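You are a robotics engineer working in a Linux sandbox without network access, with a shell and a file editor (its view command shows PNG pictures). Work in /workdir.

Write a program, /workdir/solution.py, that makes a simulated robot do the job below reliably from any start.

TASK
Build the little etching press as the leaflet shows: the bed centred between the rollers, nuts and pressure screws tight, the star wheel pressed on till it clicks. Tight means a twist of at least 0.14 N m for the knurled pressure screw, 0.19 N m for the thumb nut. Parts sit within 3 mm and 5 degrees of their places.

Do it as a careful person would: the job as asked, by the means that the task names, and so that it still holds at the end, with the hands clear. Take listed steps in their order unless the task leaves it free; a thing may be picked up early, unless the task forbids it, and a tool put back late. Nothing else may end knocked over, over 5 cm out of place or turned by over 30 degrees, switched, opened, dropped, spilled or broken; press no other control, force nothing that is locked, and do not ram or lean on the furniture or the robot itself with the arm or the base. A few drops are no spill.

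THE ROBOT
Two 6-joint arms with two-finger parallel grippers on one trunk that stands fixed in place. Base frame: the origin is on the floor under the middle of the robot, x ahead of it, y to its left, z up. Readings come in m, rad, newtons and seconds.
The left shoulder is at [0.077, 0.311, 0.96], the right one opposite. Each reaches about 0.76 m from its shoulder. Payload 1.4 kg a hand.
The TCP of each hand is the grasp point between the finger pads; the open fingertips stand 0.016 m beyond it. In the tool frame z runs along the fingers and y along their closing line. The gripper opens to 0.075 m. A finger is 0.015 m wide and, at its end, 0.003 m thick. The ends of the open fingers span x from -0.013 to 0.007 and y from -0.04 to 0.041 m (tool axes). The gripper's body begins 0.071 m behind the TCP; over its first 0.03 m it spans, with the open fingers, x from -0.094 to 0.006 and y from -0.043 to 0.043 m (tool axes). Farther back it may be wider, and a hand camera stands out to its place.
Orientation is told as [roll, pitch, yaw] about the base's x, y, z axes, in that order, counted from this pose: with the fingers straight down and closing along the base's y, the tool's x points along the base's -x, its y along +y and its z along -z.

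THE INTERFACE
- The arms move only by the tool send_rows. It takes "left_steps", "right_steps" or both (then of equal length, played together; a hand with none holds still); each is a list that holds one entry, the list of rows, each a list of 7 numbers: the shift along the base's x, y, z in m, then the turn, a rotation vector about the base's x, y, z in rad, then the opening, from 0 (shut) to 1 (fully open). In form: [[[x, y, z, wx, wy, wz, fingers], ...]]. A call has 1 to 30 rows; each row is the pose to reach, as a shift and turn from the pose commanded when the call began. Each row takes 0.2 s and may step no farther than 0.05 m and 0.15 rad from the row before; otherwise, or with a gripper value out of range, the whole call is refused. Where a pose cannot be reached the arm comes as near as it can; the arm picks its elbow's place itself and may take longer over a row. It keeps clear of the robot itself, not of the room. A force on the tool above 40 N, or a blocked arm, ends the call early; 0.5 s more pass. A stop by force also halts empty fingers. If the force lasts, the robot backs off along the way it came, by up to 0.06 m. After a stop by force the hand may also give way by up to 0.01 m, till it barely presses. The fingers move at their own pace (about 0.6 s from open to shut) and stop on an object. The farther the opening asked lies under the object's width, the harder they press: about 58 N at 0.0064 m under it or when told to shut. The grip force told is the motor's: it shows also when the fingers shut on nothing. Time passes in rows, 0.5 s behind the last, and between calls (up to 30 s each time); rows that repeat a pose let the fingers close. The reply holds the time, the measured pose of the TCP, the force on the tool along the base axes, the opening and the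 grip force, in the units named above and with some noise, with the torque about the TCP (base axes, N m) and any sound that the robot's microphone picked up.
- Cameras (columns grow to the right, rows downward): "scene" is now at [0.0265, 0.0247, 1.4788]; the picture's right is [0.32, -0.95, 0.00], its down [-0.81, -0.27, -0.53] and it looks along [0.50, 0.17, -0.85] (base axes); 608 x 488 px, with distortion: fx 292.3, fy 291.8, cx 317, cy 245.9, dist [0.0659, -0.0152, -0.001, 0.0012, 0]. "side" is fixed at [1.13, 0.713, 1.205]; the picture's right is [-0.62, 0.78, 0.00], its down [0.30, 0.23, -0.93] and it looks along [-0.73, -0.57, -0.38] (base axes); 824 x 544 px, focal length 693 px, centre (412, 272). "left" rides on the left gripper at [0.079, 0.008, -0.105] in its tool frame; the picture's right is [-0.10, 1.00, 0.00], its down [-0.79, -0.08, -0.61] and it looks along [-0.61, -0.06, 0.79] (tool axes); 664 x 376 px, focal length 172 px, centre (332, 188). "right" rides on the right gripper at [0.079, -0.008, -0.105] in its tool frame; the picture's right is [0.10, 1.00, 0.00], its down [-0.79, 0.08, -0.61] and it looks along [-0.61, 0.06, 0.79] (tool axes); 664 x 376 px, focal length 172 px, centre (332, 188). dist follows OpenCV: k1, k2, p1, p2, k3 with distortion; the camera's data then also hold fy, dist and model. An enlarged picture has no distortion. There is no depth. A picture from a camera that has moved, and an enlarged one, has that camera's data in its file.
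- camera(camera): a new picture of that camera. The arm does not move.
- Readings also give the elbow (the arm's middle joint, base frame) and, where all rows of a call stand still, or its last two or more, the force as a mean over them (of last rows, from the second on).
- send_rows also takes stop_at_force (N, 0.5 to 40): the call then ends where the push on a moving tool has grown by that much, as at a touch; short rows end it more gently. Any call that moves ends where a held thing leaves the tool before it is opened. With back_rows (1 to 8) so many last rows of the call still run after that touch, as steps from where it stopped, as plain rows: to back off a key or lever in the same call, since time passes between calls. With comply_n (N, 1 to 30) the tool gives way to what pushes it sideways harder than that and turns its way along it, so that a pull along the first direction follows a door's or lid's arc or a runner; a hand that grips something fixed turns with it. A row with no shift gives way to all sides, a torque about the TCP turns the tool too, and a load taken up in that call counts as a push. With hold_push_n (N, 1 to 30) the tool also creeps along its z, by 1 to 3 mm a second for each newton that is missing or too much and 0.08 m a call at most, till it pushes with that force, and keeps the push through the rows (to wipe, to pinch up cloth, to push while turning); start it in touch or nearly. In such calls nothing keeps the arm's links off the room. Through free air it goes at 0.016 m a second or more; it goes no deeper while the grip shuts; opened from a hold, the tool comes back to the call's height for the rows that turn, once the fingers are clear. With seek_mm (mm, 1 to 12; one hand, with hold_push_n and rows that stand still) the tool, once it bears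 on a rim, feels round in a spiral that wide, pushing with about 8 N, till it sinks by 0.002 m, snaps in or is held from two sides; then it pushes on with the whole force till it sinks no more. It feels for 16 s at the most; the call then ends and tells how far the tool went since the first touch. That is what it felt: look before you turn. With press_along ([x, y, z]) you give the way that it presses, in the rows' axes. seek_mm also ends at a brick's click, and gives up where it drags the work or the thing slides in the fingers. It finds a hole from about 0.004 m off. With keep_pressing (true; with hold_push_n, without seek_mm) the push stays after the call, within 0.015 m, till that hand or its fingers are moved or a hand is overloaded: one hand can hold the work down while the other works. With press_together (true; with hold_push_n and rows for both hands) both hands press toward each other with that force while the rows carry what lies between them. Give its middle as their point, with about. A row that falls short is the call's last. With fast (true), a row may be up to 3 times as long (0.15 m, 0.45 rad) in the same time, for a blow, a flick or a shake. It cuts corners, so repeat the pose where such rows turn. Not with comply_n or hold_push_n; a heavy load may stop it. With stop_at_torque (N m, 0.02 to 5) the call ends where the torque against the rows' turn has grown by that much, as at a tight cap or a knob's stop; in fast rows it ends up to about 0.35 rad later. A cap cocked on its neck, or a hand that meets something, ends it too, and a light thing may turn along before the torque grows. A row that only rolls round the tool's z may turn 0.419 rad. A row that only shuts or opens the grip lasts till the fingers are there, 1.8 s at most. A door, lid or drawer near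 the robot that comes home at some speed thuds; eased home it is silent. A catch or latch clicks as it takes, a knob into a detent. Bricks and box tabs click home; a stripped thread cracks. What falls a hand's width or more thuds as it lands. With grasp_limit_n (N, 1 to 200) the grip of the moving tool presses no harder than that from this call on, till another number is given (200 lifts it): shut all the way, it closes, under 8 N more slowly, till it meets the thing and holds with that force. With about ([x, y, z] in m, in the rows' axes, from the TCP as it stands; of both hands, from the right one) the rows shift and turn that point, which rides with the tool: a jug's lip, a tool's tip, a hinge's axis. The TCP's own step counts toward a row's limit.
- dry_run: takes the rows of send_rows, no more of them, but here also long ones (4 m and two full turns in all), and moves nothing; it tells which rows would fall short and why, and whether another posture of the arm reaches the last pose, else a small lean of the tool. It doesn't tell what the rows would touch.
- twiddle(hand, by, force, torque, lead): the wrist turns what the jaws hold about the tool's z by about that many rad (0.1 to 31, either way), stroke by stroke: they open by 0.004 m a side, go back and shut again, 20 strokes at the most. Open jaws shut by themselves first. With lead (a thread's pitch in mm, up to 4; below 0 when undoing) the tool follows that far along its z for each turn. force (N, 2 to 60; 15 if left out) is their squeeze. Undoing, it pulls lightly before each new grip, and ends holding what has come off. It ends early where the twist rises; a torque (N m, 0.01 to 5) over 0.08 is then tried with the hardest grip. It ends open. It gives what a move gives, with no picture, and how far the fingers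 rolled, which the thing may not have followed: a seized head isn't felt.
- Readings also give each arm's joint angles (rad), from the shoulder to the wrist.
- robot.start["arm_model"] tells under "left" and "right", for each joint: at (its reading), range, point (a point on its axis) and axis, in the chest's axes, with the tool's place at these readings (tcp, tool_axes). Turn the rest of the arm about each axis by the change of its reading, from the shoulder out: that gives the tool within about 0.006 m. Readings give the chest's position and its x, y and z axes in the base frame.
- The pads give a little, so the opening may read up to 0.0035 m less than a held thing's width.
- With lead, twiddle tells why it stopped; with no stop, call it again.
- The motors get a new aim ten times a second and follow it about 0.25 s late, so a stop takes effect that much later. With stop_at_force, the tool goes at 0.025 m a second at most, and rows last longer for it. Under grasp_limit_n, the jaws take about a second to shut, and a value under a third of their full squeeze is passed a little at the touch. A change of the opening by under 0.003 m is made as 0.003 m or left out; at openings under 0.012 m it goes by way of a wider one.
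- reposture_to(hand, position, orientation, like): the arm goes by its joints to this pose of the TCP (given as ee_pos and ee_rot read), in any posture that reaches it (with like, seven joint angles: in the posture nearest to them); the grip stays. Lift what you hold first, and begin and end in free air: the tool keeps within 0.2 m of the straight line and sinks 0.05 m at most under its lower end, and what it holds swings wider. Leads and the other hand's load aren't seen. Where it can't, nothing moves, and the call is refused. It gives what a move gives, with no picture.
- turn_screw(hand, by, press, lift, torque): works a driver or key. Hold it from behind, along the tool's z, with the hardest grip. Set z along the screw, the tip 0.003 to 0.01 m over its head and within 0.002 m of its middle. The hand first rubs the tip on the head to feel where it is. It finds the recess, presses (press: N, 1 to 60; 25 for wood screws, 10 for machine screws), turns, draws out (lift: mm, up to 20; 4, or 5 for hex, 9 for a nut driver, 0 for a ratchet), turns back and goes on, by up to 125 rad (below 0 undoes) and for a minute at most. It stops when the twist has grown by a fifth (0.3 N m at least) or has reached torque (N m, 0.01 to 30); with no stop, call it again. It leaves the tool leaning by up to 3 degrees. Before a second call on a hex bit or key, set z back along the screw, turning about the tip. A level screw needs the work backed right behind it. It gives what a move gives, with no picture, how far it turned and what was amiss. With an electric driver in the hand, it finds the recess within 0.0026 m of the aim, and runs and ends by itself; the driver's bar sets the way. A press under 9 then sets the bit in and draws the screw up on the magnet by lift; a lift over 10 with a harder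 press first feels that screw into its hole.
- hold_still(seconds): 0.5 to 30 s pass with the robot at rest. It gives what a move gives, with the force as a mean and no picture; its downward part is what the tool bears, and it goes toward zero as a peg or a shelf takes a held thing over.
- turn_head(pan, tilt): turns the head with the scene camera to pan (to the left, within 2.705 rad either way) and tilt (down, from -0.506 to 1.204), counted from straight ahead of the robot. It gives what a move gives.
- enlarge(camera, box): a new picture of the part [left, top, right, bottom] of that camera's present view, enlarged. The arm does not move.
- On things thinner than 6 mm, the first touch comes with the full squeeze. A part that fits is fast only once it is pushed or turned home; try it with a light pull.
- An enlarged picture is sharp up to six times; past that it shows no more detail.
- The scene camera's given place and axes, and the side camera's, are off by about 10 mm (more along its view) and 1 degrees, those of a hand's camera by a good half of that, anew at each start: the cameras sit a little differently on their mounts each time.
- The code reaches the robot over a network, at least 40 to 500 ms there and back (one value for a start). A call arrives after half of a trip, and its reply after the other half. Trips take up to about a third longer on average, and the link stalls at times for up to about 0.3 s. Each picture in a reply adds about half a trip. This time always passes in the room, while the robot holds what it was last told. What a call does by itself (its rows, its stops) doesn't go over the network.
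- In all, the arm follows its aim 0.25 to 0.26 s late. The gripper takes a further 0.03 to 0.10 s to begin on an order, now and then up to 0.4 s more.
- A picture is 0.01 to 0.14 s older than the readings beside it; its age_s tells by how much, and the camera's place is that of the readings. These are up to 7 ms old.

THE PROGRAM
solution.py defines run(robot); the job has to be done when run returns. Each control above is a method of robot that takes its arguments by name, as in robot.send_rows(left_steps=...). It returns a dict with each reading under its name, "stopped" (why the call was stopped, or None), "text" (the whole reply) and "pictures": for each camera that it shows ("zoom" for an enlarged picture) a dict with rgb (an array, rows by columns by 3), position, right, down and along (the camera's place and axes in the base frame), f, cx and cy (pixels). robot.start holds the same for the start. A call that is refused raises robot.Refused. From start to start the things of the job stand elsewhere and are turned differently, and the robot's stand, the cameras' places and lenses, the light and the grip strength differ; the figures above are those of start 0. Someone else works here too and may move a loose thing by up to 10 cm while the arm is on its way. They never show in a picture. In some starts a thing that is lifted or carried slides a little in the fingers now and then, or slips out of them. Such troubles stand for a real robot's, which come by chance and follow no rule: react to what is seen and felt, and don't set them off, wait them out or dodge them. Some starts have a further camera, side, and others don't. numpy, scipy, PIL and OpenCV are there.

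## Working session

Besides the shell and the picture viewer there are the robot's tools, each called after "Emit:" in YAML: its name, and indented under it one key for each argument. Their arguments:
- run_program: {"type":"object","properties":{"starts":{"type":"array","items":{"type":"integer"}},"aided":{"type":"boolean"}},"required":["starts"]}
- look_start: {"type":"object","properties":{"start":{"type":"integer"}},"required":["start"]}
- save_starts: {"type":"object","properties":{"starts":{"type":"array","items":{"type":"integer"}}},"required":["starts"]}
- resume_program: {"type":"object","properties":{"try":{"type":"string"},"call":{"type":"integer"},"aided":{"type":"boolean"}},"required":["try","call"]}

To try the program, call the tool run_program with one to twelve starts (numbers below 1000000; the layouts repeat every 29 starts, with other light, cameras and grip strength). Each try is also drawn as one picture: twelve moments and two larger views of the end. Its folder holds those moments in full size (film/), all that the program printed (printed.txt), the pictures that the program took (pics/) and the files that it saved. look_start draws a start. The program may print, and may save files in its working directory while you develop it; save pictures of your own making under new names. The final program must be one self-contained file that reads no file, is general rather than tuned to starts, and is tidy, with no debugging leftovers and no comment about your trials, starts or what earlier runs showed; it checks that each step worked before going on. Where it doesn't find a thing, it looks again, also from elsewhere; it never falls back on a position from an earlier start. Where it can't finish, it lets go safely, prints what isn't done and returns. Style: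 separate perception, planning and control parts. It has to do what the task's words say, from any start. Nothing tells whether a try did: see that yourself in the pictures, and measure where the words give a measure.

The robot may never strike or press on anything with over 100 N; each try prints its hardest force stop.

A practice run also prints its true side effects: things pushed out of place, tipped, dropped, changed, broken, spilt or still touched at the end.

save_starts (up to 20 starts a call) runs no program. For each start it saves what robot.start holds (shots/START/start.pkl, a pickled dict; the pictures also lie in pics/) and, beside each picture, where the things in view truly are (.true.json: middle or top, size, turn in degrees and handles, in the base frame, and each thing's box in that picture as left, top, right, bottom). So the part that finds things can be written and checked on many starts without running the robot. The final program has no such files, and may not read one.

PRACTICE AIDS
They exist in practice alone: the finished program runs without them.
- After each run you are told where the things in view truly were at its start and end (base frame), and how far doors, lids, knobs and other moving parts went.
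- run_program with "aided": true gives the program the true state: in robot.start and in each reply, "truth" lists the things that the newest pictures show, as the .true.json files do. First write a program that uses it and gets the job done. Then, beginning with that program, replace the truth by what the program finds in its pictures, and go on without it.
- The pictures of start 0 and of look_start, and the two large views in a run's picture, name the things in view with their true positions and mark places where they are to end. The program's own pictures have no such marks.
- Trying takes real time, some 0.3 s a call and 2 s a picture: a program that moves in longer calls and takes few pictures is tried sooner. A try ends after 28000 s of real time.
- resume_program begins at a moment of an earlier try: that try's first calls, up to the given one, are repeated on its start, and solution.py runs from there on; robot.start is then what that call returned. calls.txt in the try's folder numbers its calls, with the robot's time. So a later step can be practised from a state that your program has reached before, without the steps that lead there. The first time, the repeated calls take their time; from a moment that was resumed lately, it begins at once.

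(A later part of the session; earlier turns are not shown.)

Emit:
run_program:
  starts: [4,5,13,15,18,21,23,26]

```text
start 4: the program ran to its end; ended at 11 s after 7 calls; force stops 0; side effects: none; picture: runs/015_start4/film.png
truly, at the start (base frame, m): press stand middle [0.475, 0.035, 0.825], turned -86.0 degrees; long drive roller middle [0.38, 0.364, 0.765], turned 8.0 degrees; short pressure roller middle [0.456, 0.374, 0.765], turned 169.0 degrees; press bed middle [0.485, 0.183, 0.751], turned -94.0 degrees; bearing block middle [0.391, -0.449, 0.754], turned 28.0 degrees; bridge middle [0.623, 0.455, 0.748], turned 160.0 degrees; bearing block middle [0.315, 0.012, 0.754], turned -49.0 degrees; bridge middle [0.677, 0.108, 0.748], turned 152.0 degrees; knurled pressure screw middle [0.565, -0.325, 0.768], turned -98.0 degrees; thumb nut middle [0.381, -0.229, 0.747], turned -61.0 degrees; thumb nut middle [0.43, -0.227, 0.747], turned -88.0 degrees; knurled pressure screw middle [0.557, -0.385, 0.768], turned -98.0 degrees; thumb nut middle [0.317, -0.247, 0.747], turned -120.0 degrees; thumb nut middle [0.473, -0.299, 0.747], turned 83.0 degrees; star wheel middle [0.563, -0.151, 0.754], turned -44.0 degrees; roller cradle middle [0.418, 0.375, 0.747], turned -92.0 degrees
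truly, at the end (base frame, m): press stand middle [0.475, 0.035, 0.825], turned -86.0 degrees; long drive roller middle [0.38, 0.364, 0.765], turned 8.0 degrees; short pressure roller middle [0.456, 0.374, 0.765], turned 169.0 degrees; press bed middle [0.485, 0.183, 0.751], turned -94.0 degrees; bearing block middle [0.391, -0.449, 0.754], turned 28.0 degrees; bridge middle [0.623, 0.455, 0.748], turned 160.0 degrees; bearing block middle [0.315, 0.012, 0.754], turned -49.0 degrees; bridge middle [0.677, 0.108, 0.748], turned 152.0 degrees; knurled pressure screw middle [0.565, -0.325, 0.768], turned -98.0 degrees; thumb nut middle [0.381, -0.229, 0.747], turned -61.0 degrees; thumb nut middle [0.43, -0.227, 0.747], turned -88.0 degrees; knurled pressure screw middle [0.557, -0.385, 0.768], turned -98.0 degrees; thumb nut middle [0.317, -0.247, 0.747], turned -120.0 degrees; thumb nut middle [0.473, -0.299, 0.747], turned 83.0 degrees; star wheel middle [0.563, -0.151, 0.754], turned -44.0 degrees; roller cradle middle [0.418, 0.375, 0.747], turned -92.0 degrees
dict_keys([])

start 5: the program ran to its end; ended at 8 s after 7 calls; force stops 0; side effects: none; picture: runs/015_start5/film.png
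truly, at the start (base frame, m): press stand middle [0.544, 0.152, 0.825], turned -88.0 degrees; long drive roller middle [0.451, 0.44, 0.765], turned 15.0 degrees; short pressure roller middle [0.526, 0.459, 0.765], turned 176.0 degrees; press bed middle [0.542, 0.292, 0.751], turned -88.0 degrees; bearing block middle [0.378, -0.008, 0.754], turned 40.0 degrees; bridge middle [0.358, 0.377, 0.748], turned 18.0 degrees; bearing block middle [0.683, -0.039, 0.754], turned -37.0 degrees; bridge middle [0.686, 0.204, 0.748], turned 1.0 degrees; knurled pressure screw middle [0.713, -0.156, 0.768], turned -69.0 degrees; thumb nut middle [0.404, -0.098, 0.747], turned -101.0 degrees; thumb nut middle [0.559, -0.17, 0.747], turned -74.0 degrees; knurled pressure screw middle [0.734, -0.212, 0.768], turned -69.0 degrees; thumb nut middle [0.544, -0.257, 0.747], turned -67.0 degrees; thumb nut middle [0.601, -0.258, 0.747], turned -67.0 degrees; star wheel middle [0.55, -0.038, 0.754], turned -159.0 degrees; roller cradle middle [0.488, 0.456, 0.747], turned -85.0 degrees
truly, at the end (base frame, m): press stand middle [0.544, 0.152, 0.825], turned -88.0 degrees; long drive roller middle [0.451, 0.44, 0.765], turned 15.0 degrees; short pressure roller middle [0.526, 0.459, 0.765], turned 176.0 degrees; press bed middle [0.542, 0.292, 0.751], turned -88.0 degrees; bearing block middle [0.378, -0.008, 0.754], turned 40.0 degrees; bridge middle [0.358, 0.377, 0.748], turned 18.0 degrees; bearing block middle [0.683, -0.039, 0.754], turned -37.0 degrees; bridge middle [0.686, 0.204, 0.748], turned 1.0 degrees; knurled pressure screw middle [0.713, -0.156, 0.768], turned -69.0 degrees; thumb nut middle [0.404, -0.098, 0.747], turned -101.0 degrees; thumb nut middle [0.559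, -0.17, 0.747], turned -74.0 degrees; knurled pressure screw middle [0.734, -0.212, 0.768], turned -69.0 degrees; thumb nut middle [0.544, -0.257, 0.747], turned -67.0 degrees; thumb nut middle [0.601, -0.258, 0.747], turned -67.0 degrees; star wheel middle [0.55, -0.038, 0.754], turned -159.0 degrees; roller cradle middle [0.488, 0.456, 0.747], turned -85.0 degrees
dict_keys([])

start 13: the program ran to its end; ended at 8 s after 7 calls; force stops 0; side effects: none; picture: runs/015_start13/film.png
truly, at the start (base frame, m): press stand middle [0.619, 0.142, 0.825], turned -96.0 degrees; long drive roller middle [0.427, 0.456, 0.765], turned 48.0 degrees; short pressure roller middle [0.48, 0.511, 0.765], turned -152.0 degrees; press bed middle [0.492, 0.306, 0.751], turned -95.0 degrees; bearing block middle [0.419, 0.088, 0.754], turned 30.0 degrees; bridge middle [0.682, 0.534, 0.748], turned 78.0 degrees; bearing block middle [0.35, 0.111, 0.754], turned -119.0 degrees; bridge middle [0.703, 0.327, 0.748], turned -2.0 degrees; knurled pressure screw middle [0.67, -0.199, 0.768], turned -58.0 degrees; thumb nut middle [0.427, -0.046, 0.747], turned -72.0 degrees; thumb nut middle [0.379, -0.169, 0.747], turned -10.0 degrees; knurled pressure screw middle [0.701, -0.25, 0.768], turned -58.0 degrees; thumb nut middle [0.47, -0.279, 0.747], turned -107.0 degrees; thumb nut middle [0.391, -0.218, 0.747], turned -80.0 degrees; star wheel middle [0.552, -0.042, 0.754], turned -41.0 degrees; roller cradle middle [0.45, 0.488, 0.747], turned -53.0 degrees
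truly, at the end (base frame, m): press stand middle [0.619, 0.142, 0.825], turned -96.0 degrees; long drive roller middle [0.427, 0.456, 0.765], turned 48.0 degrees; short pressure roller middle [0.48, 0.511, 0.765], turned -152.0 degrees; press bed middle [0.492, 0.306, 0.751], turned -95.0 degrees; bearing block middle [0.419, 0.088, 0.754], turned 30.0 degrees; bridge middle [0.682, 0.534, 0.748], turned 78.0 degrees; bearing block middle [0.35, 0.111, 0.754], turned -119.0 degrees; bridge middle [0.703, 0.327, 0.748], turned -2.0 degrees; knurled pressure screw middle [0.67, -0.199, 0.768], turned -58.0 degrees; thumb nut middle [0.427, -0.046, 0.747], turned -72.0 degrees; thumb nut middle [0.379, -0.169, 0.747], turned -10.0 degrees; knurled pressure screw middle [0.701, -0.25, 0.768], turned -58.0 degrees; thumb nut middle [0.47, -0.279, 0.747], turned -107.0 degrees; thumb nut middle [0.391, -0.218, 0.747], turned -80.0 degrees; star wheel middle [0.552, -0.042, 0.754], turned -41.0 degrees; roller cradle middle [0.45, 0.488, 0.747], turned -53.0 degrees
dict_keys([])

start 15: the program ran to its end; ended at 12 s after 7 calls; force stops 0; side effects: none; picture: runs/015_start15/film.png
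truly, at the start (base frame, m): press stand middle [0.454, 0.088, 0.825], turned -95.0 degrees; long drive roller middle [0.355, 0.392, 0.765], turned 22.0 degrees; short pressure roller middle [0.427, 0.42, 0.765], turned -177.0 degrees; press bed middle [0.517, 0.257, 0.751], turned -90.0 degrees; bearing block middle [0.658, 0.12, 0.754], turned -77.0 degrees; bridge middle [0.548, 0.486, 0.748], turned 165.0 degrees; bearing block middle [0.415, -0.052, 0.754], turned 156.0 degrees; bridge middle [0.556, 0.35, 0.748], turned 76.0 degrees; knurled pressure screw middle [0.582, -0.24, 0.768], turned -77.0 degrees; thumb nut middle [0.406, -0.117, 0.747], turned -80.0 degrees; thumb nut middle [0.395, -0.195, 0.747], turned -76.0 degrees; knurled pressure screw middle [0.595, -0.298, 0.768], turned -77.0 degrees; thumb nut middle [0.484, -0.276, 0.747], turned -62.0 degrees; thumb nut middle [0.404, -0.267, 0.747], turned -164.0 degrees; star wheel middle [0.547, -0.095, 0.754], turned -51.0 degrees; roller cradle middle [0.39, 0.412, 0.747], turned -78.0 degrees
truly, at the end (base frame, m): press stand middle [0.454, 0.088, 0.825], turned -95.0 degrees; long drive roller middle [0.355, 0.392, 0.765], turned 22.0 degrees; short pressure roller middle [0.427, 0.42, 0.765], turned -177.0 degrees; press bed middle [0.517, 0.257, 0.751], turned -90.0 degrees; bearing block middle [0.658, 0.12, 0.754], turned -77.0 degrees; bridge middle [0.548, 0.486, 0.748], turned 165.0 degrees; bearing block middle [0.415, -0.052, 0.754], turned 156.0 degrees; bridge middle [0.556, 0.35, 0.748], turned 76.0 degrees; knurled pressure screw middle [0.582, -0.24, 0.768], turned -77.0 degrees; thumb nut middle [0.406, -0.117, 0.747], turned -80.0 degrees; thumb nut middle [0.395,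 -0.195, 0.747], turned -76.0 degrees; knurled pressure screw middle [0.595, -0.298, 0.768], turned -77.0 degrees; thumb nut middle [0.484, -0.276, 0.747], turned -62.0 degrees; thumb nut middle [0.404, -0.267, 0.747], turned -164.0 degrees; star wheel middle [0.547, -0.095, 0.754], turned -51.0 degrees; roller cradle middle [0.39, 0.412, 0.747], turned -78.0 degrees
dict_keys([])

start 18: the program ran to its end; ended at 8 s after 7 calls; force stops 0; side effects: none; picture: runs/015_start18/film.png
truly, at the start (base frame, m): press stand middle [0.537, 0.154, 0.825], turned -86.0 degrees; long drive roller middle [0.402, 0.478, 0.765], turned 9.0 degrees; short pressure roller middle [0.478, 0.489, 0.765], turned 170.0 degrees; press bed middle [0.463, 0.314, 0.751], turned -93.0 degrees; bearing block middle [0.362, 0.026, 0.754], turned 83.0 degrees; bridge middle [0.652, 0.377, 0.748], turned 137.0 degrees; bearing block middle [0.366, 0.085, 0.754], turned 84.0 degrees; bridge middle [0.717, 0.266, 0.748], turned 137.0 degrees; knurled pressure screw middle [0.609, -0.22, 0.768], turned -90.0 degrees; thumb nut middle [0.43, -0.121, 0.747], turned -101.0 degrees; thumb nut middle [0.51, -0.145, 0.747], turned -92.0 degrees; knurled pressure screw middle [0.609, -0.28, 0.768], turned -90.0 degrees; thumb nut middle [0.448, -0.203, 0.747], turned -59.0 degrees; thumb nut middle [0.363, -0.151, 0.747], turned -95.0 degrees; star wheel middle [0.678, -0.023, 0.754], turned -36.0 degrees; roller cradle middle [0.44, 0.489, 0.747], turned -91.0 degrees
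truly, at the end (base frame, m): press stand middle [0.537, 0.154, 0.825], turned -86.0 degrees; long drive roller middle [0.402, 0.478, 0.765], turned 9.0 degrees; short pressure roller middle [0.478, 0.489, 0.765], turned 170.0 degrees; press bed middle [0.463, 0.314, 0.751], turned -93.0 degrees; bearing block middle [0.362, 0.026, 0.754], turned 83.0 degrees; bridge middle [0.652, 0.377, 0.748], turned 137.0 degrees; bearing block middle [0.366, 0.085, 0.754], turned 84.0 degrees; bridge middle [0.717, 0.266, 0.748], turned 137.0 degrees; knurled pressure screw middle [0.609, -0.22, 0.768], turned -90.0 degrees; thumb nut middle [0.43, -0.121, 0.747], turned -101.0 degrees; thumb nut middle [0.51, -0.145, 0.747], turned -92.0 degrees; knurled pressure screw middle [0.609, -0.28, 0.768], turned -90.0 degrees; thumb nut middle [0.448, -0.203, 0.747], turned -59.0 degrees; thumb nut middle [0.363, -0.151, 0.747], turned -95.0 degrees; star wheel middle [0.678, -0.023, 0.754], turned -36.0 degrees; roller cradle middle [0.44, 0.489, 0.747], turned -91.0 degrees
dict_keys([])

start 21: the program ran to its end; ended at 8 s after 7 calls; force stops 0; side effects: none; picture: runs/015_start21/film.png
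truly, at the start (base frame, m): press stand middle [0.548, 0.043, 0.825], turned -86.0 degrees; long drive roller middle [0.466, 0.344, 0.765], turned -6.0 degrees; short pressure roller middle [0.542, 0.335, 0.765], turned 155.0 degrees; press bed middle [0.543, 0.19, 0.751], turned -86.0 degrees; bearing block middle [0.495, -0.411, 0.754], turned -115.0 degrees; bridge middle [0.535, 0.517, 0.748], turned 135.0 degrees; bearing block middle [0.394, 0.137, 0.754], turned 37.0 degrees; bridge middle [0.728, 0.064, 0.748], turned 170.0 degrees; knurled pressure screw middle [0.696, -0.281, 0.768], turned -88.0 degrees; thumb nut middle [0.395, -0.208, 0.747], turned -52.0 degrees; thumb nut middle [0.444, -0.225, 0.747], turned -83.0 degrees; knurled pressure screw middle [0.698, -0.341, 0.768], turned -88.0 degrees; thumb nut middle [0.413, -0.354, 0.747], turned 29.0 degrees; thumb nut middle [0.483, -0.362, 0.747], turned 51.0 degrees; star wheel middle [0.642, -0.143, 0.754], turned -26.0 degrees; roller cradle middle [0.506, 0.345, 0.747], turned -106.0 degrees
truly, at the end (base frame, m): press stand middle [0.548, 0.043, 0.825], turned -86.0 degrees; long drive roller middle [0.466, 0.344, 0.765], turned -6.0 degrees; short pressure roller middle [0.542, 0.335, 0.765], turned 155.0 degrees; press bed middle [0.543, 0.19, 0.751], turned -86.0 degrees; bearing block middle [0.495, -0.411, 0.754], turned -115.0 degrees; bridge middle [0.535, 0.517, 0.748], turned 135.0 degrees; bearing block middle [0.394, 0.137, 0.754], turned 37.0 degrees; bridge middle [0.728, 0.064, 0.748], turned 170.0 degrees; knurled pressure screw middle [0.696, -0.281, 0.768], turned -88.0 degrees; thumb nut middle [0.395, -0.208, 0.747], turned -52.0 degrees; thumb nut middle [0.444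, -0.225, 0.747], turned -83.0 degrees; knurled pressure screw middle [0.698, -0.341, 0.768], turned -88.0 degrees; thumb nut middle [0.413, -0.354, 0.747], turned 29.0 degrees; thumb nut middle [0.483, -0.362, 0.747], turned 51.0 degrees; star wheel middle [0.642, -0.143, 0.754], turned -26.0 degrees; roller cradle middle [0.506, 0.345, 0.747], turned -106.0 degrees
dict_keys([])

start 23: the program ran to its end; ended at 8 s after 7 calls; force stops 0; side effects: none; picture: runs/015_start23/film.png
truly, at the start (base frame, m): press stand middle [0.52, 0.131, 0.825], turned -88.0 degrees; long drive roller middle [0.427, 0.497, 0.765], turned 10.0 degrees; short pressure roller middle [0.503, 0.508, 0.765], turned 171.0 degrees; press bed middle [0.604, 0.311, 0.751], turned -88.0 degrees; bearing block middle [0.384, 0.0, 0.754], turned -39.0 degrees; bridge middle [0.621, 0.613, 0.748], turned 41.0 degrees; bearing block middle [0.514, 0.025, 0.754], turned -96.0 degrees; bridge middle [0.611, 0.449, 0.748], turned -97.0 degrees; knurled pressure screw middle [0.605, -0.223, 0.768], turned -101.0 degrees; thumb nut middle [0.438, -0.064, 0.747], turned 168.0 degrees; thumb nut middle [0.427, -0.165, 0.747], turned -54.0 degrees; knurled pressure screw middle [0.594, -0.282, 0.768], turned -101.0 degrees; thumb nut middle [0.443, -0.279, 0.747], turned -123.0 degrees; thumb nut middle [0.509, -0.258, 0.747], turned -108.0 degrees; star wheel middle [0.635, -0.09, 0.754], turned -62.0 degrees; roller cradle middle [0.465, 0.508, 0.747], turned -90.0 degrees
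truly, at the end (base frame, m): press stand middle [0.52, 0.131, 0.825], turned -88.0 degrees; long drive roller middle [0.427, 0.497, 0.765], turned 10.0 degrees; short pressure roller middle [0.503, 0.508, 0.765], turned 171.0 degrees; press bed middle [0.604, 0.311, 0.751], turned -88.0 degrees; bearing block middle [0.384, 0.0, 0.754], turned -39.0 degrees; bridge middle [0.621, 0.613, 0.748], turned 41.0 degrees; bearing block middle [0.514, 0.025, 0.754], turned -96.0 degrees; bridge middle [0.611, 0.449, 0.748], turned -97.0 degrees; knurled pressure screw middle [0.605, -0.223, 0.768], turned -101.0 degrees; thumb nut middle [0.438, -0.064, 0.747], turned 168.0 degrees; thumb nut middle [0.427, -0.165, 0.747], turned -54.0 degrees; knurled pressure screw middle [0.594, -0.282, 0.768], turned -101.0 degrees; thumb nut middle [0.443, -0.279, 0.747], turned -123.0 degrees; thumb nut middle [0.509, -0.258, 0.747], turned -108.0 degrees; star wheel middle [0.635, -0.09, 0.754], turned -62.0 degrees; roller cradle middle [0.465, 0.508, 0.747], turned -90.0 degrees
dict_keys([])

start 26: the program ran to its end; ended at 10 s after 7 calls; force stops 0; side effects: none; picture: runs/015_start26/film.png
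truly, at the start (base frame, m): press stand middle [0.59, 0.076, 0.825], turned -93.0 degrees; long drive roller middle [0.506, 0.417, 0.765], turned -9.0 degrees; short pressure roller middle [0.581, 0.403, 0.765], turned 151.0 degrees; press bed middle [0.525, 0.254, 0.751], turned -96.0 degrees; bearing block middle [0.435, 0.143, 0.754], turned 117.0 degrees; bridge middle [0.746, 0.326, 0.748], turned -102.0 degrees; bearing block middle [0.541, -0.299, 0.754], turned 111.0 degrees; bridge middle [0.371, 0.327, 0.748], turned 176.0 degrees; knurled pressure screw middle [0.598, -0.268, 0.768], turned -87.0 degrees; thumb nut middle [0.368, -0.185, 0.747], turned -101.0 degrees; thumb nut middle [0.473, -0.089, 0.747], turned -103.0 degrees; knurled pressure screw middle [0.6, -0.328, 0.768], turned -87.0 degrees; thumb nut middle [0.385, -0.298, 0.747], turned 84.0 degrees; thumb nut middle [0.472, -0.289, 0.747], turned -68.0 degrees; star wheel middle [0.602, -0.113, 0.754], turned -41.0 degrees; roller cradle middle [0.545, 0.416, 0.747], turned -110.0 degrees
truly, at the end (base frame, m): press stand middle [0.59, 0.076, 0.825], turned -93.0 degrees; long drive roller middle [0.506, 0.417, 0.765], turned -9.0 degrees; short pressure roller middle [0.581, 0.403, 0.765], turned 151.0 degrees; press bed middle [0.525, 0.254, 0.751], turned -96.0 degrees; bearing block middle [0.435, 0.143, 0.754], turned 117.0 degrees; bridge middle [0.746, 0.326, 0.748], turned -102.0 degrees; bearing block middle [0.541, -0.299, 0.754], turned 111.0 degrees; bridge middle [0.371, 0.327, 0.748], turned 176.0 degrees; knurled pressure screw middle [0.598, -0.268, 0.768], turned -87.0 degrees; thumb nut middle [0.368, -0.185, 0.747], turned -101.0 degrees; thumb nut middle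 [0.473, -0.089, 0.747], turned -103.0 degrees; knurled pressure screw middle [0.6, -0.328, 0.768], turned -87.0 degrees; thumb nut middle [0.385, -0.298, 0.747], turned 84.0 degrees; thumb nut middle [0.472, -0.289, 0.747], turned -68.0 degrees; star wheel middle [0.602, -0.113, 0.754], turned -41.0 degrees; roller cradle middle [0.545, 0.416, 0.747], turned -110.0 degrees
dict_keys([])
```

```bash
cd /workdir && ls && wc -l src/*.py dev/*.py
```

```text
dev
pics
runs
shots
solution.py
src
start0
    8 src/_head.py
  212 src/a_geometry.py
  101 src/b_mesh.py
  146 src/c_parts.py
  174 src/d_edges.py
   72 src/e_calibration.py
  136 src/h_room.py
  125 src/k_arm.py
    9 dev/core.py
   14 dev/h1.py
    9 dev/h2.py
   13 dev/h3.py
   20 dev/kin0.py
   22 dev/layouts.py
   85 dev/lib0.py
   25 dev/m1.py
   37 dev/m10.py
   32 dev/m11.py
   12 dev/m12.py
   12 dev/m2.py
   17 dev/m3.py
   15 dev/m4.py
   36 dev/m5.py
   12 dev/m6.py
   21 dev/m7.py
   36 dev/m8.py
   37 dev/m9.py
   14 dev/mont.py
   21 dev/p1.py
   11 dev/p2.py
   13 dev/p3.py
   22 dev/pfit.py
   15 dev/plot.py
   81 dev/shapes_p.py
   10 dev/show.py
 1625 total
```

```bash
cd /workdir && cat src/_head.py src/a_geometry.py src/b_mesh.py
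```

```text
"""Builds the little etching press: rollers, bed, bearing blocks, bridges, nuts, screws, star wheel."""
import itertools
import math

import cv2
import numpy as np
from scipy.optimize import least_squares
from scipy.spatial.transform import Rotation
# ======================================================================================
# Geometry: rigid transforms and the kinematics of the arms
# ======================================================================================
HANDS = ("left", "right")
EX, EY, EZ = np.eye(3)
FINGERS_DOWN = np.diag([-1.0, 1.0, -1.0])
DEG = math.pi / 180


def unit(v):
    return np.asarray(v, float) / (np.linalg.norm(v) + 1e-12)


def norm(v):
    return float(np.linalg.norm(v))


def wrap(angle, period=2 * math.pi):
    return (angle + period / 2) % period - period / 2


def rot(vector):
    return cv2.Rodrigues(np.array(vector, float))[0]


def rotvec(matrix):
    return Rotation.from_matrix(matrix[:3, :3]).as_rotvec()


def axis_turn(axis, angle):
    """Rotation about the axis 0, 1 or 2; like most of what follows it also takes arrays."""
    angle = np.asarray(angle, float)
    i, j = (axis + 1) % 3, (axis + 2) % 3
    m = np.zeros(angle.shape + (3, 3))
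    m[..., axis, axis] = 1
    m[..., i, i] = m[..., j, j] = np.cos(angle)
    m[..., j, i] = np.sin(angle)
    m[..., i, j] = -m[..., j, i]
    return m


def rot_x(angle):
    return axis_turn(0, angle)


def rot_y(angle):
    return axis_turn(1, angle)


def rot_z(angle):
    return axis_turn(2, angle)


def pose(rotation=np.eye(3), position=(0, 0, 0)):
    m = np.zeros(np.broadcast_shapes(np.shape(rotation)[:-2], np.shape(position)[:-1]) + (4, 4))
    m[..., :3, :3], m[..., :3, 3], m[..., 3, 3] = rotation, position, 1
    return m


def shift(x=0.0, y=0.0, z=0.0):
    return pose(position=(x, y, z))


def moved(m, vector):
    return pose(m[..., :3, :3], m[..., :3, 3] + vector)


def flat_pose(x, y, z, yaw):
    return pose(rot_z(yaw), (x, y, z))


def yaw_of(m):
    return np.arctan2(m[..., 1, 0], m[..., 0, 0])


def inverse(m):
    back = np.swapaxes(m[..., :3, :3], -1, -2)
    return pose(back, -(back @ m[..., :3, 3:])[..., 0])


def apply(m, points):
    if m.ndim > 2:
        return points @ np.swapaxes(m[..., :3, :3], -1, -2) + m[..., None, :3, 3]
    return np.asarray(points, float) @ m[:3, :3].T + m[:3, 3]


def twist_pose(x):
    """The pose made of a shift x[:3] and a rotation vector x[3:]."""
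    return pose(rot(x[3:6]), x[:3])


def pose_twist(m):
    return np.r_[m[:3, 3], rotvec(m)]


def adjoint(m):
    """Carries twists from the frame m into the frame that m is given in."""
    r = m[:3, :3]
    return np.block([[r, np.cross(m[:3, 3], r.T).T], [np.zeros((3, 3)), r]])


def between(a, b, shares):
    """Poses on the straight way from a to b."""
    turn = rotvec(b[:3, :3] @ a[:3, :3].T)
    return np.array([pose(rot(s * turn) @ a[:3, :3], a[:3, 3] + s * (b[:3, 3] - a[:3, 3])) for s in shares])


def apart(a, b):
    """The distance and the angle between poses."""
    cosine = ((a[..., :3, :3] * b[..., :3, :3]).sum((-1, -2)) - 1) / 2
    return np.linalg.norm(a[..., :3, 3] - b[..., :3, 3], axis=-1), np.arccos(np.clip(cosine, -1, 1))


def turned_about(m, point, vector):
    r = rot(vector)
    return pose(r @ m[:3, :3], point + r @ (m[:3, 3] - point))


def angle_between(a, b):
    return math.acos(float(np.clip(unit(a) @ unit(b), -1, 1)))


def turn_onto(a, b):
    """The shortest rotation vector that takes the direction a to b."""
    return unit(np.cross(a, b)) * angle_between(a, b)


JOINT_LOW = np.array([-2.58, -1.536, 0.36, -1.536, 0.035, -2.059])
JOINT_HIGH = np.array([3.02, 2.059, 3.054, 1.536, 3.107, 2.059])
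UPPER_ARM, FOREARM, WRIST_DROP = 0.264, (0.245, 0.06), 0.074
TOOL_OFFSET, TOOL_LENGTH = 0.044, 0.1663
STRAIGHT_ELBOW = math.atan2(FOREARM[1], FOREARM[0])


def side_of(hand):
    return 1 if hand == "left" else -1


def shoulder_of(hand):
    return np.array([0.06, 0.3 * side_of(hand), 0.96])


def link_poses(hand, q):
    """Frames of the six joints, from the shoulder out, and of the tool."""
    s, h, q = side_of(hand), math.pi / 2, np.moveaxis(q, -1, 0)
    steps = (pose(rot_z(-s * q[0]), shoulder_of(hand)), pose(rot_y(q[1]), (0.02, 0, 0)),
             pose(rot_y(q[2] - h), (0, 0, UPPER_ARM)), pose(rot_y(q[3] - h), (FOREARM[0], 0, FOREARM[1])),
             pose(rot_x(s * (q[4] - h)), (0, 0, -WRIST_DROP)), pose(rot_z(s * q[5])),
             pose(FINGERS_DOWN, (-TOOL_OFFSET, 0, -TOOL_LENGTH)))
    return list(itertools.accumulate(steps, np.matmul))


def tool_pose(hand, q):
    return link_poses(hand, q)[-1]


def joint_angles(hand, m):
    """Inverse kinematics with the elbow up. Beyond the arm's length the elbow's angle is under straight."""
    s = side_of(hand)
    wrist = m[..., :3, 3] - TOOL_OFFSET * m[..., :3, 0] - TOOL_LENGTH * m[..., :3, 2] - shoulder_of(hand)
    bearing = np.arctan2(wrist[..., 1], wrist[..., 0])
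    local = rot_z(-bearing) @ m[..., :3, :3] @ FINGERS_DOWN
    pitch = np.arctan2(local[..., 0, 2], local[..., 2, 2])
    lean = -np.arcsin(np.clip(local[..., 1, 2], -1, 1))
    roll = yaw_of(rot_x(-lean) @ rot_y(-pitch) @ local)
    r = np.hypot(wrist[..., 0], wrist[..., 1]) - 0.02 + WRIST_DROP * np.sin(pitch)
    z = wrist[..., 2] + WRIST_DROP * np.cos(pitch)
    fore = math.hypot(*FOREARM)
    cosine = (r * r + z * z - UPPER_ARM ** 2 - fore ** 2) / (2 * UPPER_ARM * fore)
    bend = np.arccos(np.clip(cosine, -1, 1)) - np.maximum(cosine - 1, 0)
    q2 = np.arctan2(r, z) - np.arctan2(fore * np.sin(bend), UPPER_ARM + fore * np.cos(bend))
    q3 = bend + STRAIGHT_ELBOW
    return np.stack([-s * bearing, q2, q3, wrap(pitch - q2 - q3 + math.pi), s * lean + math.pi / 2, s * roll], -1)


def joint_margin(q):
    """How far, in rad, the joints are from their limits and the elbow from nearly straight."""
    return np.minimum(q - JOINT_LOW, JOINT_HIGH - q).min(-1)


class Chain:
    """An arm as it truly is: its joints stand off their readings, and its foot off its place."""

    def __init__(self, hand, offsets=np.zeros(6), foot=np.zeros(6)):
        self.hand, self.offsets, self.shoulder = hand, offsets, shoulder_of(hand)
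        self.base = shift(*self.shoulder) @ twist_pose(foot) @ shift(*-self.shoulder)

    def links(self, q):
        return [self.base @ m for m in link_poses(self.hand, q + self.offsets)]

    def tool(self, q):
        return self.base @ tool_pose(self.hand, q + self.offsets)

    def joints(self, tool):
        return joint_angles(self.hand, inverse(self.base) @ tool) - self.offsets

    def margin(self, q):
        return np.minimum(joint_margin(q), q[..., 2] + self.offsets[2] - JOINT_LOW[2])

    def bearing(self, point):
        return math.atan2(point[1] - self.shoulder[1], point[0] - self.shoulder[0])

    def jacobian(self, q, point):
        """How a point, given in the tool's frame, shifts and how the tool turns with each joint."""
        s, links = side_of(self.hand), self.links(q)
        axes = np.array([link[:3, :3] @ axis for link, axis in zip(links, (-s * EZ, EY, EY, EY, s * EX, s * EZ))])
        levers = apply(links[-1], point) - [link[:3, 3] for link in links[:6]]
        return np.c_[np.cross(axes, levers), axes].T


def read_pose(reply, hand):
    return pose(Rotation.from_euler("xyz", reply[hand + "_ee_rot"]).as_matrix() @ FINGERS_DOWN, reply[hand + "_ee_pos"])
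# ======================================================================================
# Perception: solid shapes as meshes
# ======================================================================================
class Mesh:
    """Triangles, to tell what hides what, and edges with the normals of their two faces."""
    FIELDS = ("corners", "normals", "signs", "ends", "sides", "sharp")

    def __init__(self, *arrays):
        self.corners, self.normals, self.signs, self.ends, self.sides, self.sharp = arrays

    def at(self, m):
        r = m[:3, :3].T
        return Mesh(apply(m, self.corners), self.normals @ r, self.signs, apply(m, self.ends),
                    self.sides @ r, self.sharp)

    def without_edges(self):
        return Mesh(self.corners, self.normals, self.signs, self.ends[:0], self.sides[:0], self.sharp[:0])


def join(*meshes):
    return Mesh(*(np.concatenate([getattr(m, f) for m in meshes]) for f in Mesh.FIELDS))


def loft(rings, hole=False, crease=35):
    """The solid (or hole) through counter-clockwise rings of points, listed from the bottom up."""
    rings = np.asarray(rings, float)
    after = np.roll(rings, -1, axis=1)
    a, b, c, d = rings[:-1], after[:-1], after[1:], rings[1:]
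    walls = np.cross(c - a, d - b)
    walls /= np.linalg.norm(walls, axis=2, keepdims=True) + 1e-15
    if hole:
        walls = -walls
    count = rings.shape[1]
    corners = [np.stack([a, b, c], 2).reshape(-1, 3, 3), np.stack([a, c, d], 2).reshape(-1, 3, 3)]
    normals = [walls.reshape(-1, 3)] * 2
    signs = [np.ones(2 * len(normals[0]))]
    caps = []
    for k, way in ((0, -1), (-1, 1)):
        centre = np.tile(rings[k].mean(0), (count, 1))
        fan = np.cross(rings[k] - centre, after[k] - centre)
        up = unit(fan.sum(0))
        caps.append(np.tile(way * up, (1, count, 1)))
        corners.append(np.stack([centre, rings[k], after[k]], 1))
        normals.append(caps[-1][0])
        signs.append(np.sign(fan @ up) * (-1 if hole else 1))
    faces = np.concatenate([caps[0], walls, caps[1]])
    ends = np.concatenate([np.stack([rings, after], 2), np.stack([a, d], 2)]).reshape(-1, 2, 3)
    sides = np.concatenate([np.stack([faces[:-1], faces[1:]], 2),
                            np.stack([np.roll(walls, 1, axis=1), walls], 2)]).reshape(-1, 2, 3)
    sharp = (sides[:, 0] * sides[:, 1]).sum(1) < math.cos(crease * DEG)
    return Mesh(np.concatenate(corners), np.concatenate(normals), np.concatenate(signs), ends, sides, sharp)


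def inset(outline, by):
    outline = np.asarray(outline, float)
    along = np.roll(outline, -1, axis=0) - outline
    inward = np.c_[-along[:, 1], along[:, 0]] / np.linalg.norm(along, axis=1, keepdims=True)
    before = np.roll(inward, 1, axis=0)
    return outline + by * (inward + before) / (1 + (inward * before).sum(1, keepdims=True))


def prism(outline, low, high, bevel=0.0, hole=False):
    """A counter-clockwise outline drawn out along z, with bevelled rims. Sizes are in mm."""
    by = -bevel if hole else bevel
    layers = [(by, low), (0, low + bevel), (0, high - bevel), (by, high)] if bevel else [(0, low), (0, high)]
    return loft([np.c_[inset(outline, i), np.full(len(outline), z)] / 1000 for i, z in layers], hole)


def arc(x, y, radius, first, last, steps):
    angles = np.linspace(first, last, steps + 1) * DEG
    return [(x + radius * math.cos(a), y + radius * math.sin(a)) for a in angles]


def rectangle(half_x, half_y, radius=0.0, steps=3):
    signs = ((1, 1), (-1, 1), (-1, -1), (1, -1))
    if not radius:
        return [(i * half_x, j * half_y) for i, j in signs]
    return [p for k, (i, j) in enumerate(signs)
            for p in arc(i * (half_x - radius), j * (half_y - radius), radius, 90 * k, 90 * k + 90, steps)]


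def lathe(profile, sides=24, hole=False):
    """The (radius, z) profile turned about z. Sizes are in mm."""
    angles = np.arange(sides) * 2 * math.pi / sides
    grow = 2 / (1 + math.cos(math.pi / sides))
    return loft([np.c_[grow * r * np.cos(angles), grow * r * np.sin(angles), np.full(sides, z)] / 1000
                 for r, z in profile], hole)


def ball(radius):
    return lathe([(radius * math.cos(a), radius * math.sin(a)) for a in np.linspace(-80, 80, 8) * DEG], 14)


def mm(x=0.0, y=0.0, z=0.0):
    return shift(x / 1000, y / 1000, z / 1000)


Z_TO_Y = pose(rot_x(-math.pi / 2))
Z_TO_X = pose(rot_y(math.pi / 2))
UPRIGHT = pose(rot_x(math.pi / 2))
HALF_TURN = pose(rot_z(math.pi))
```

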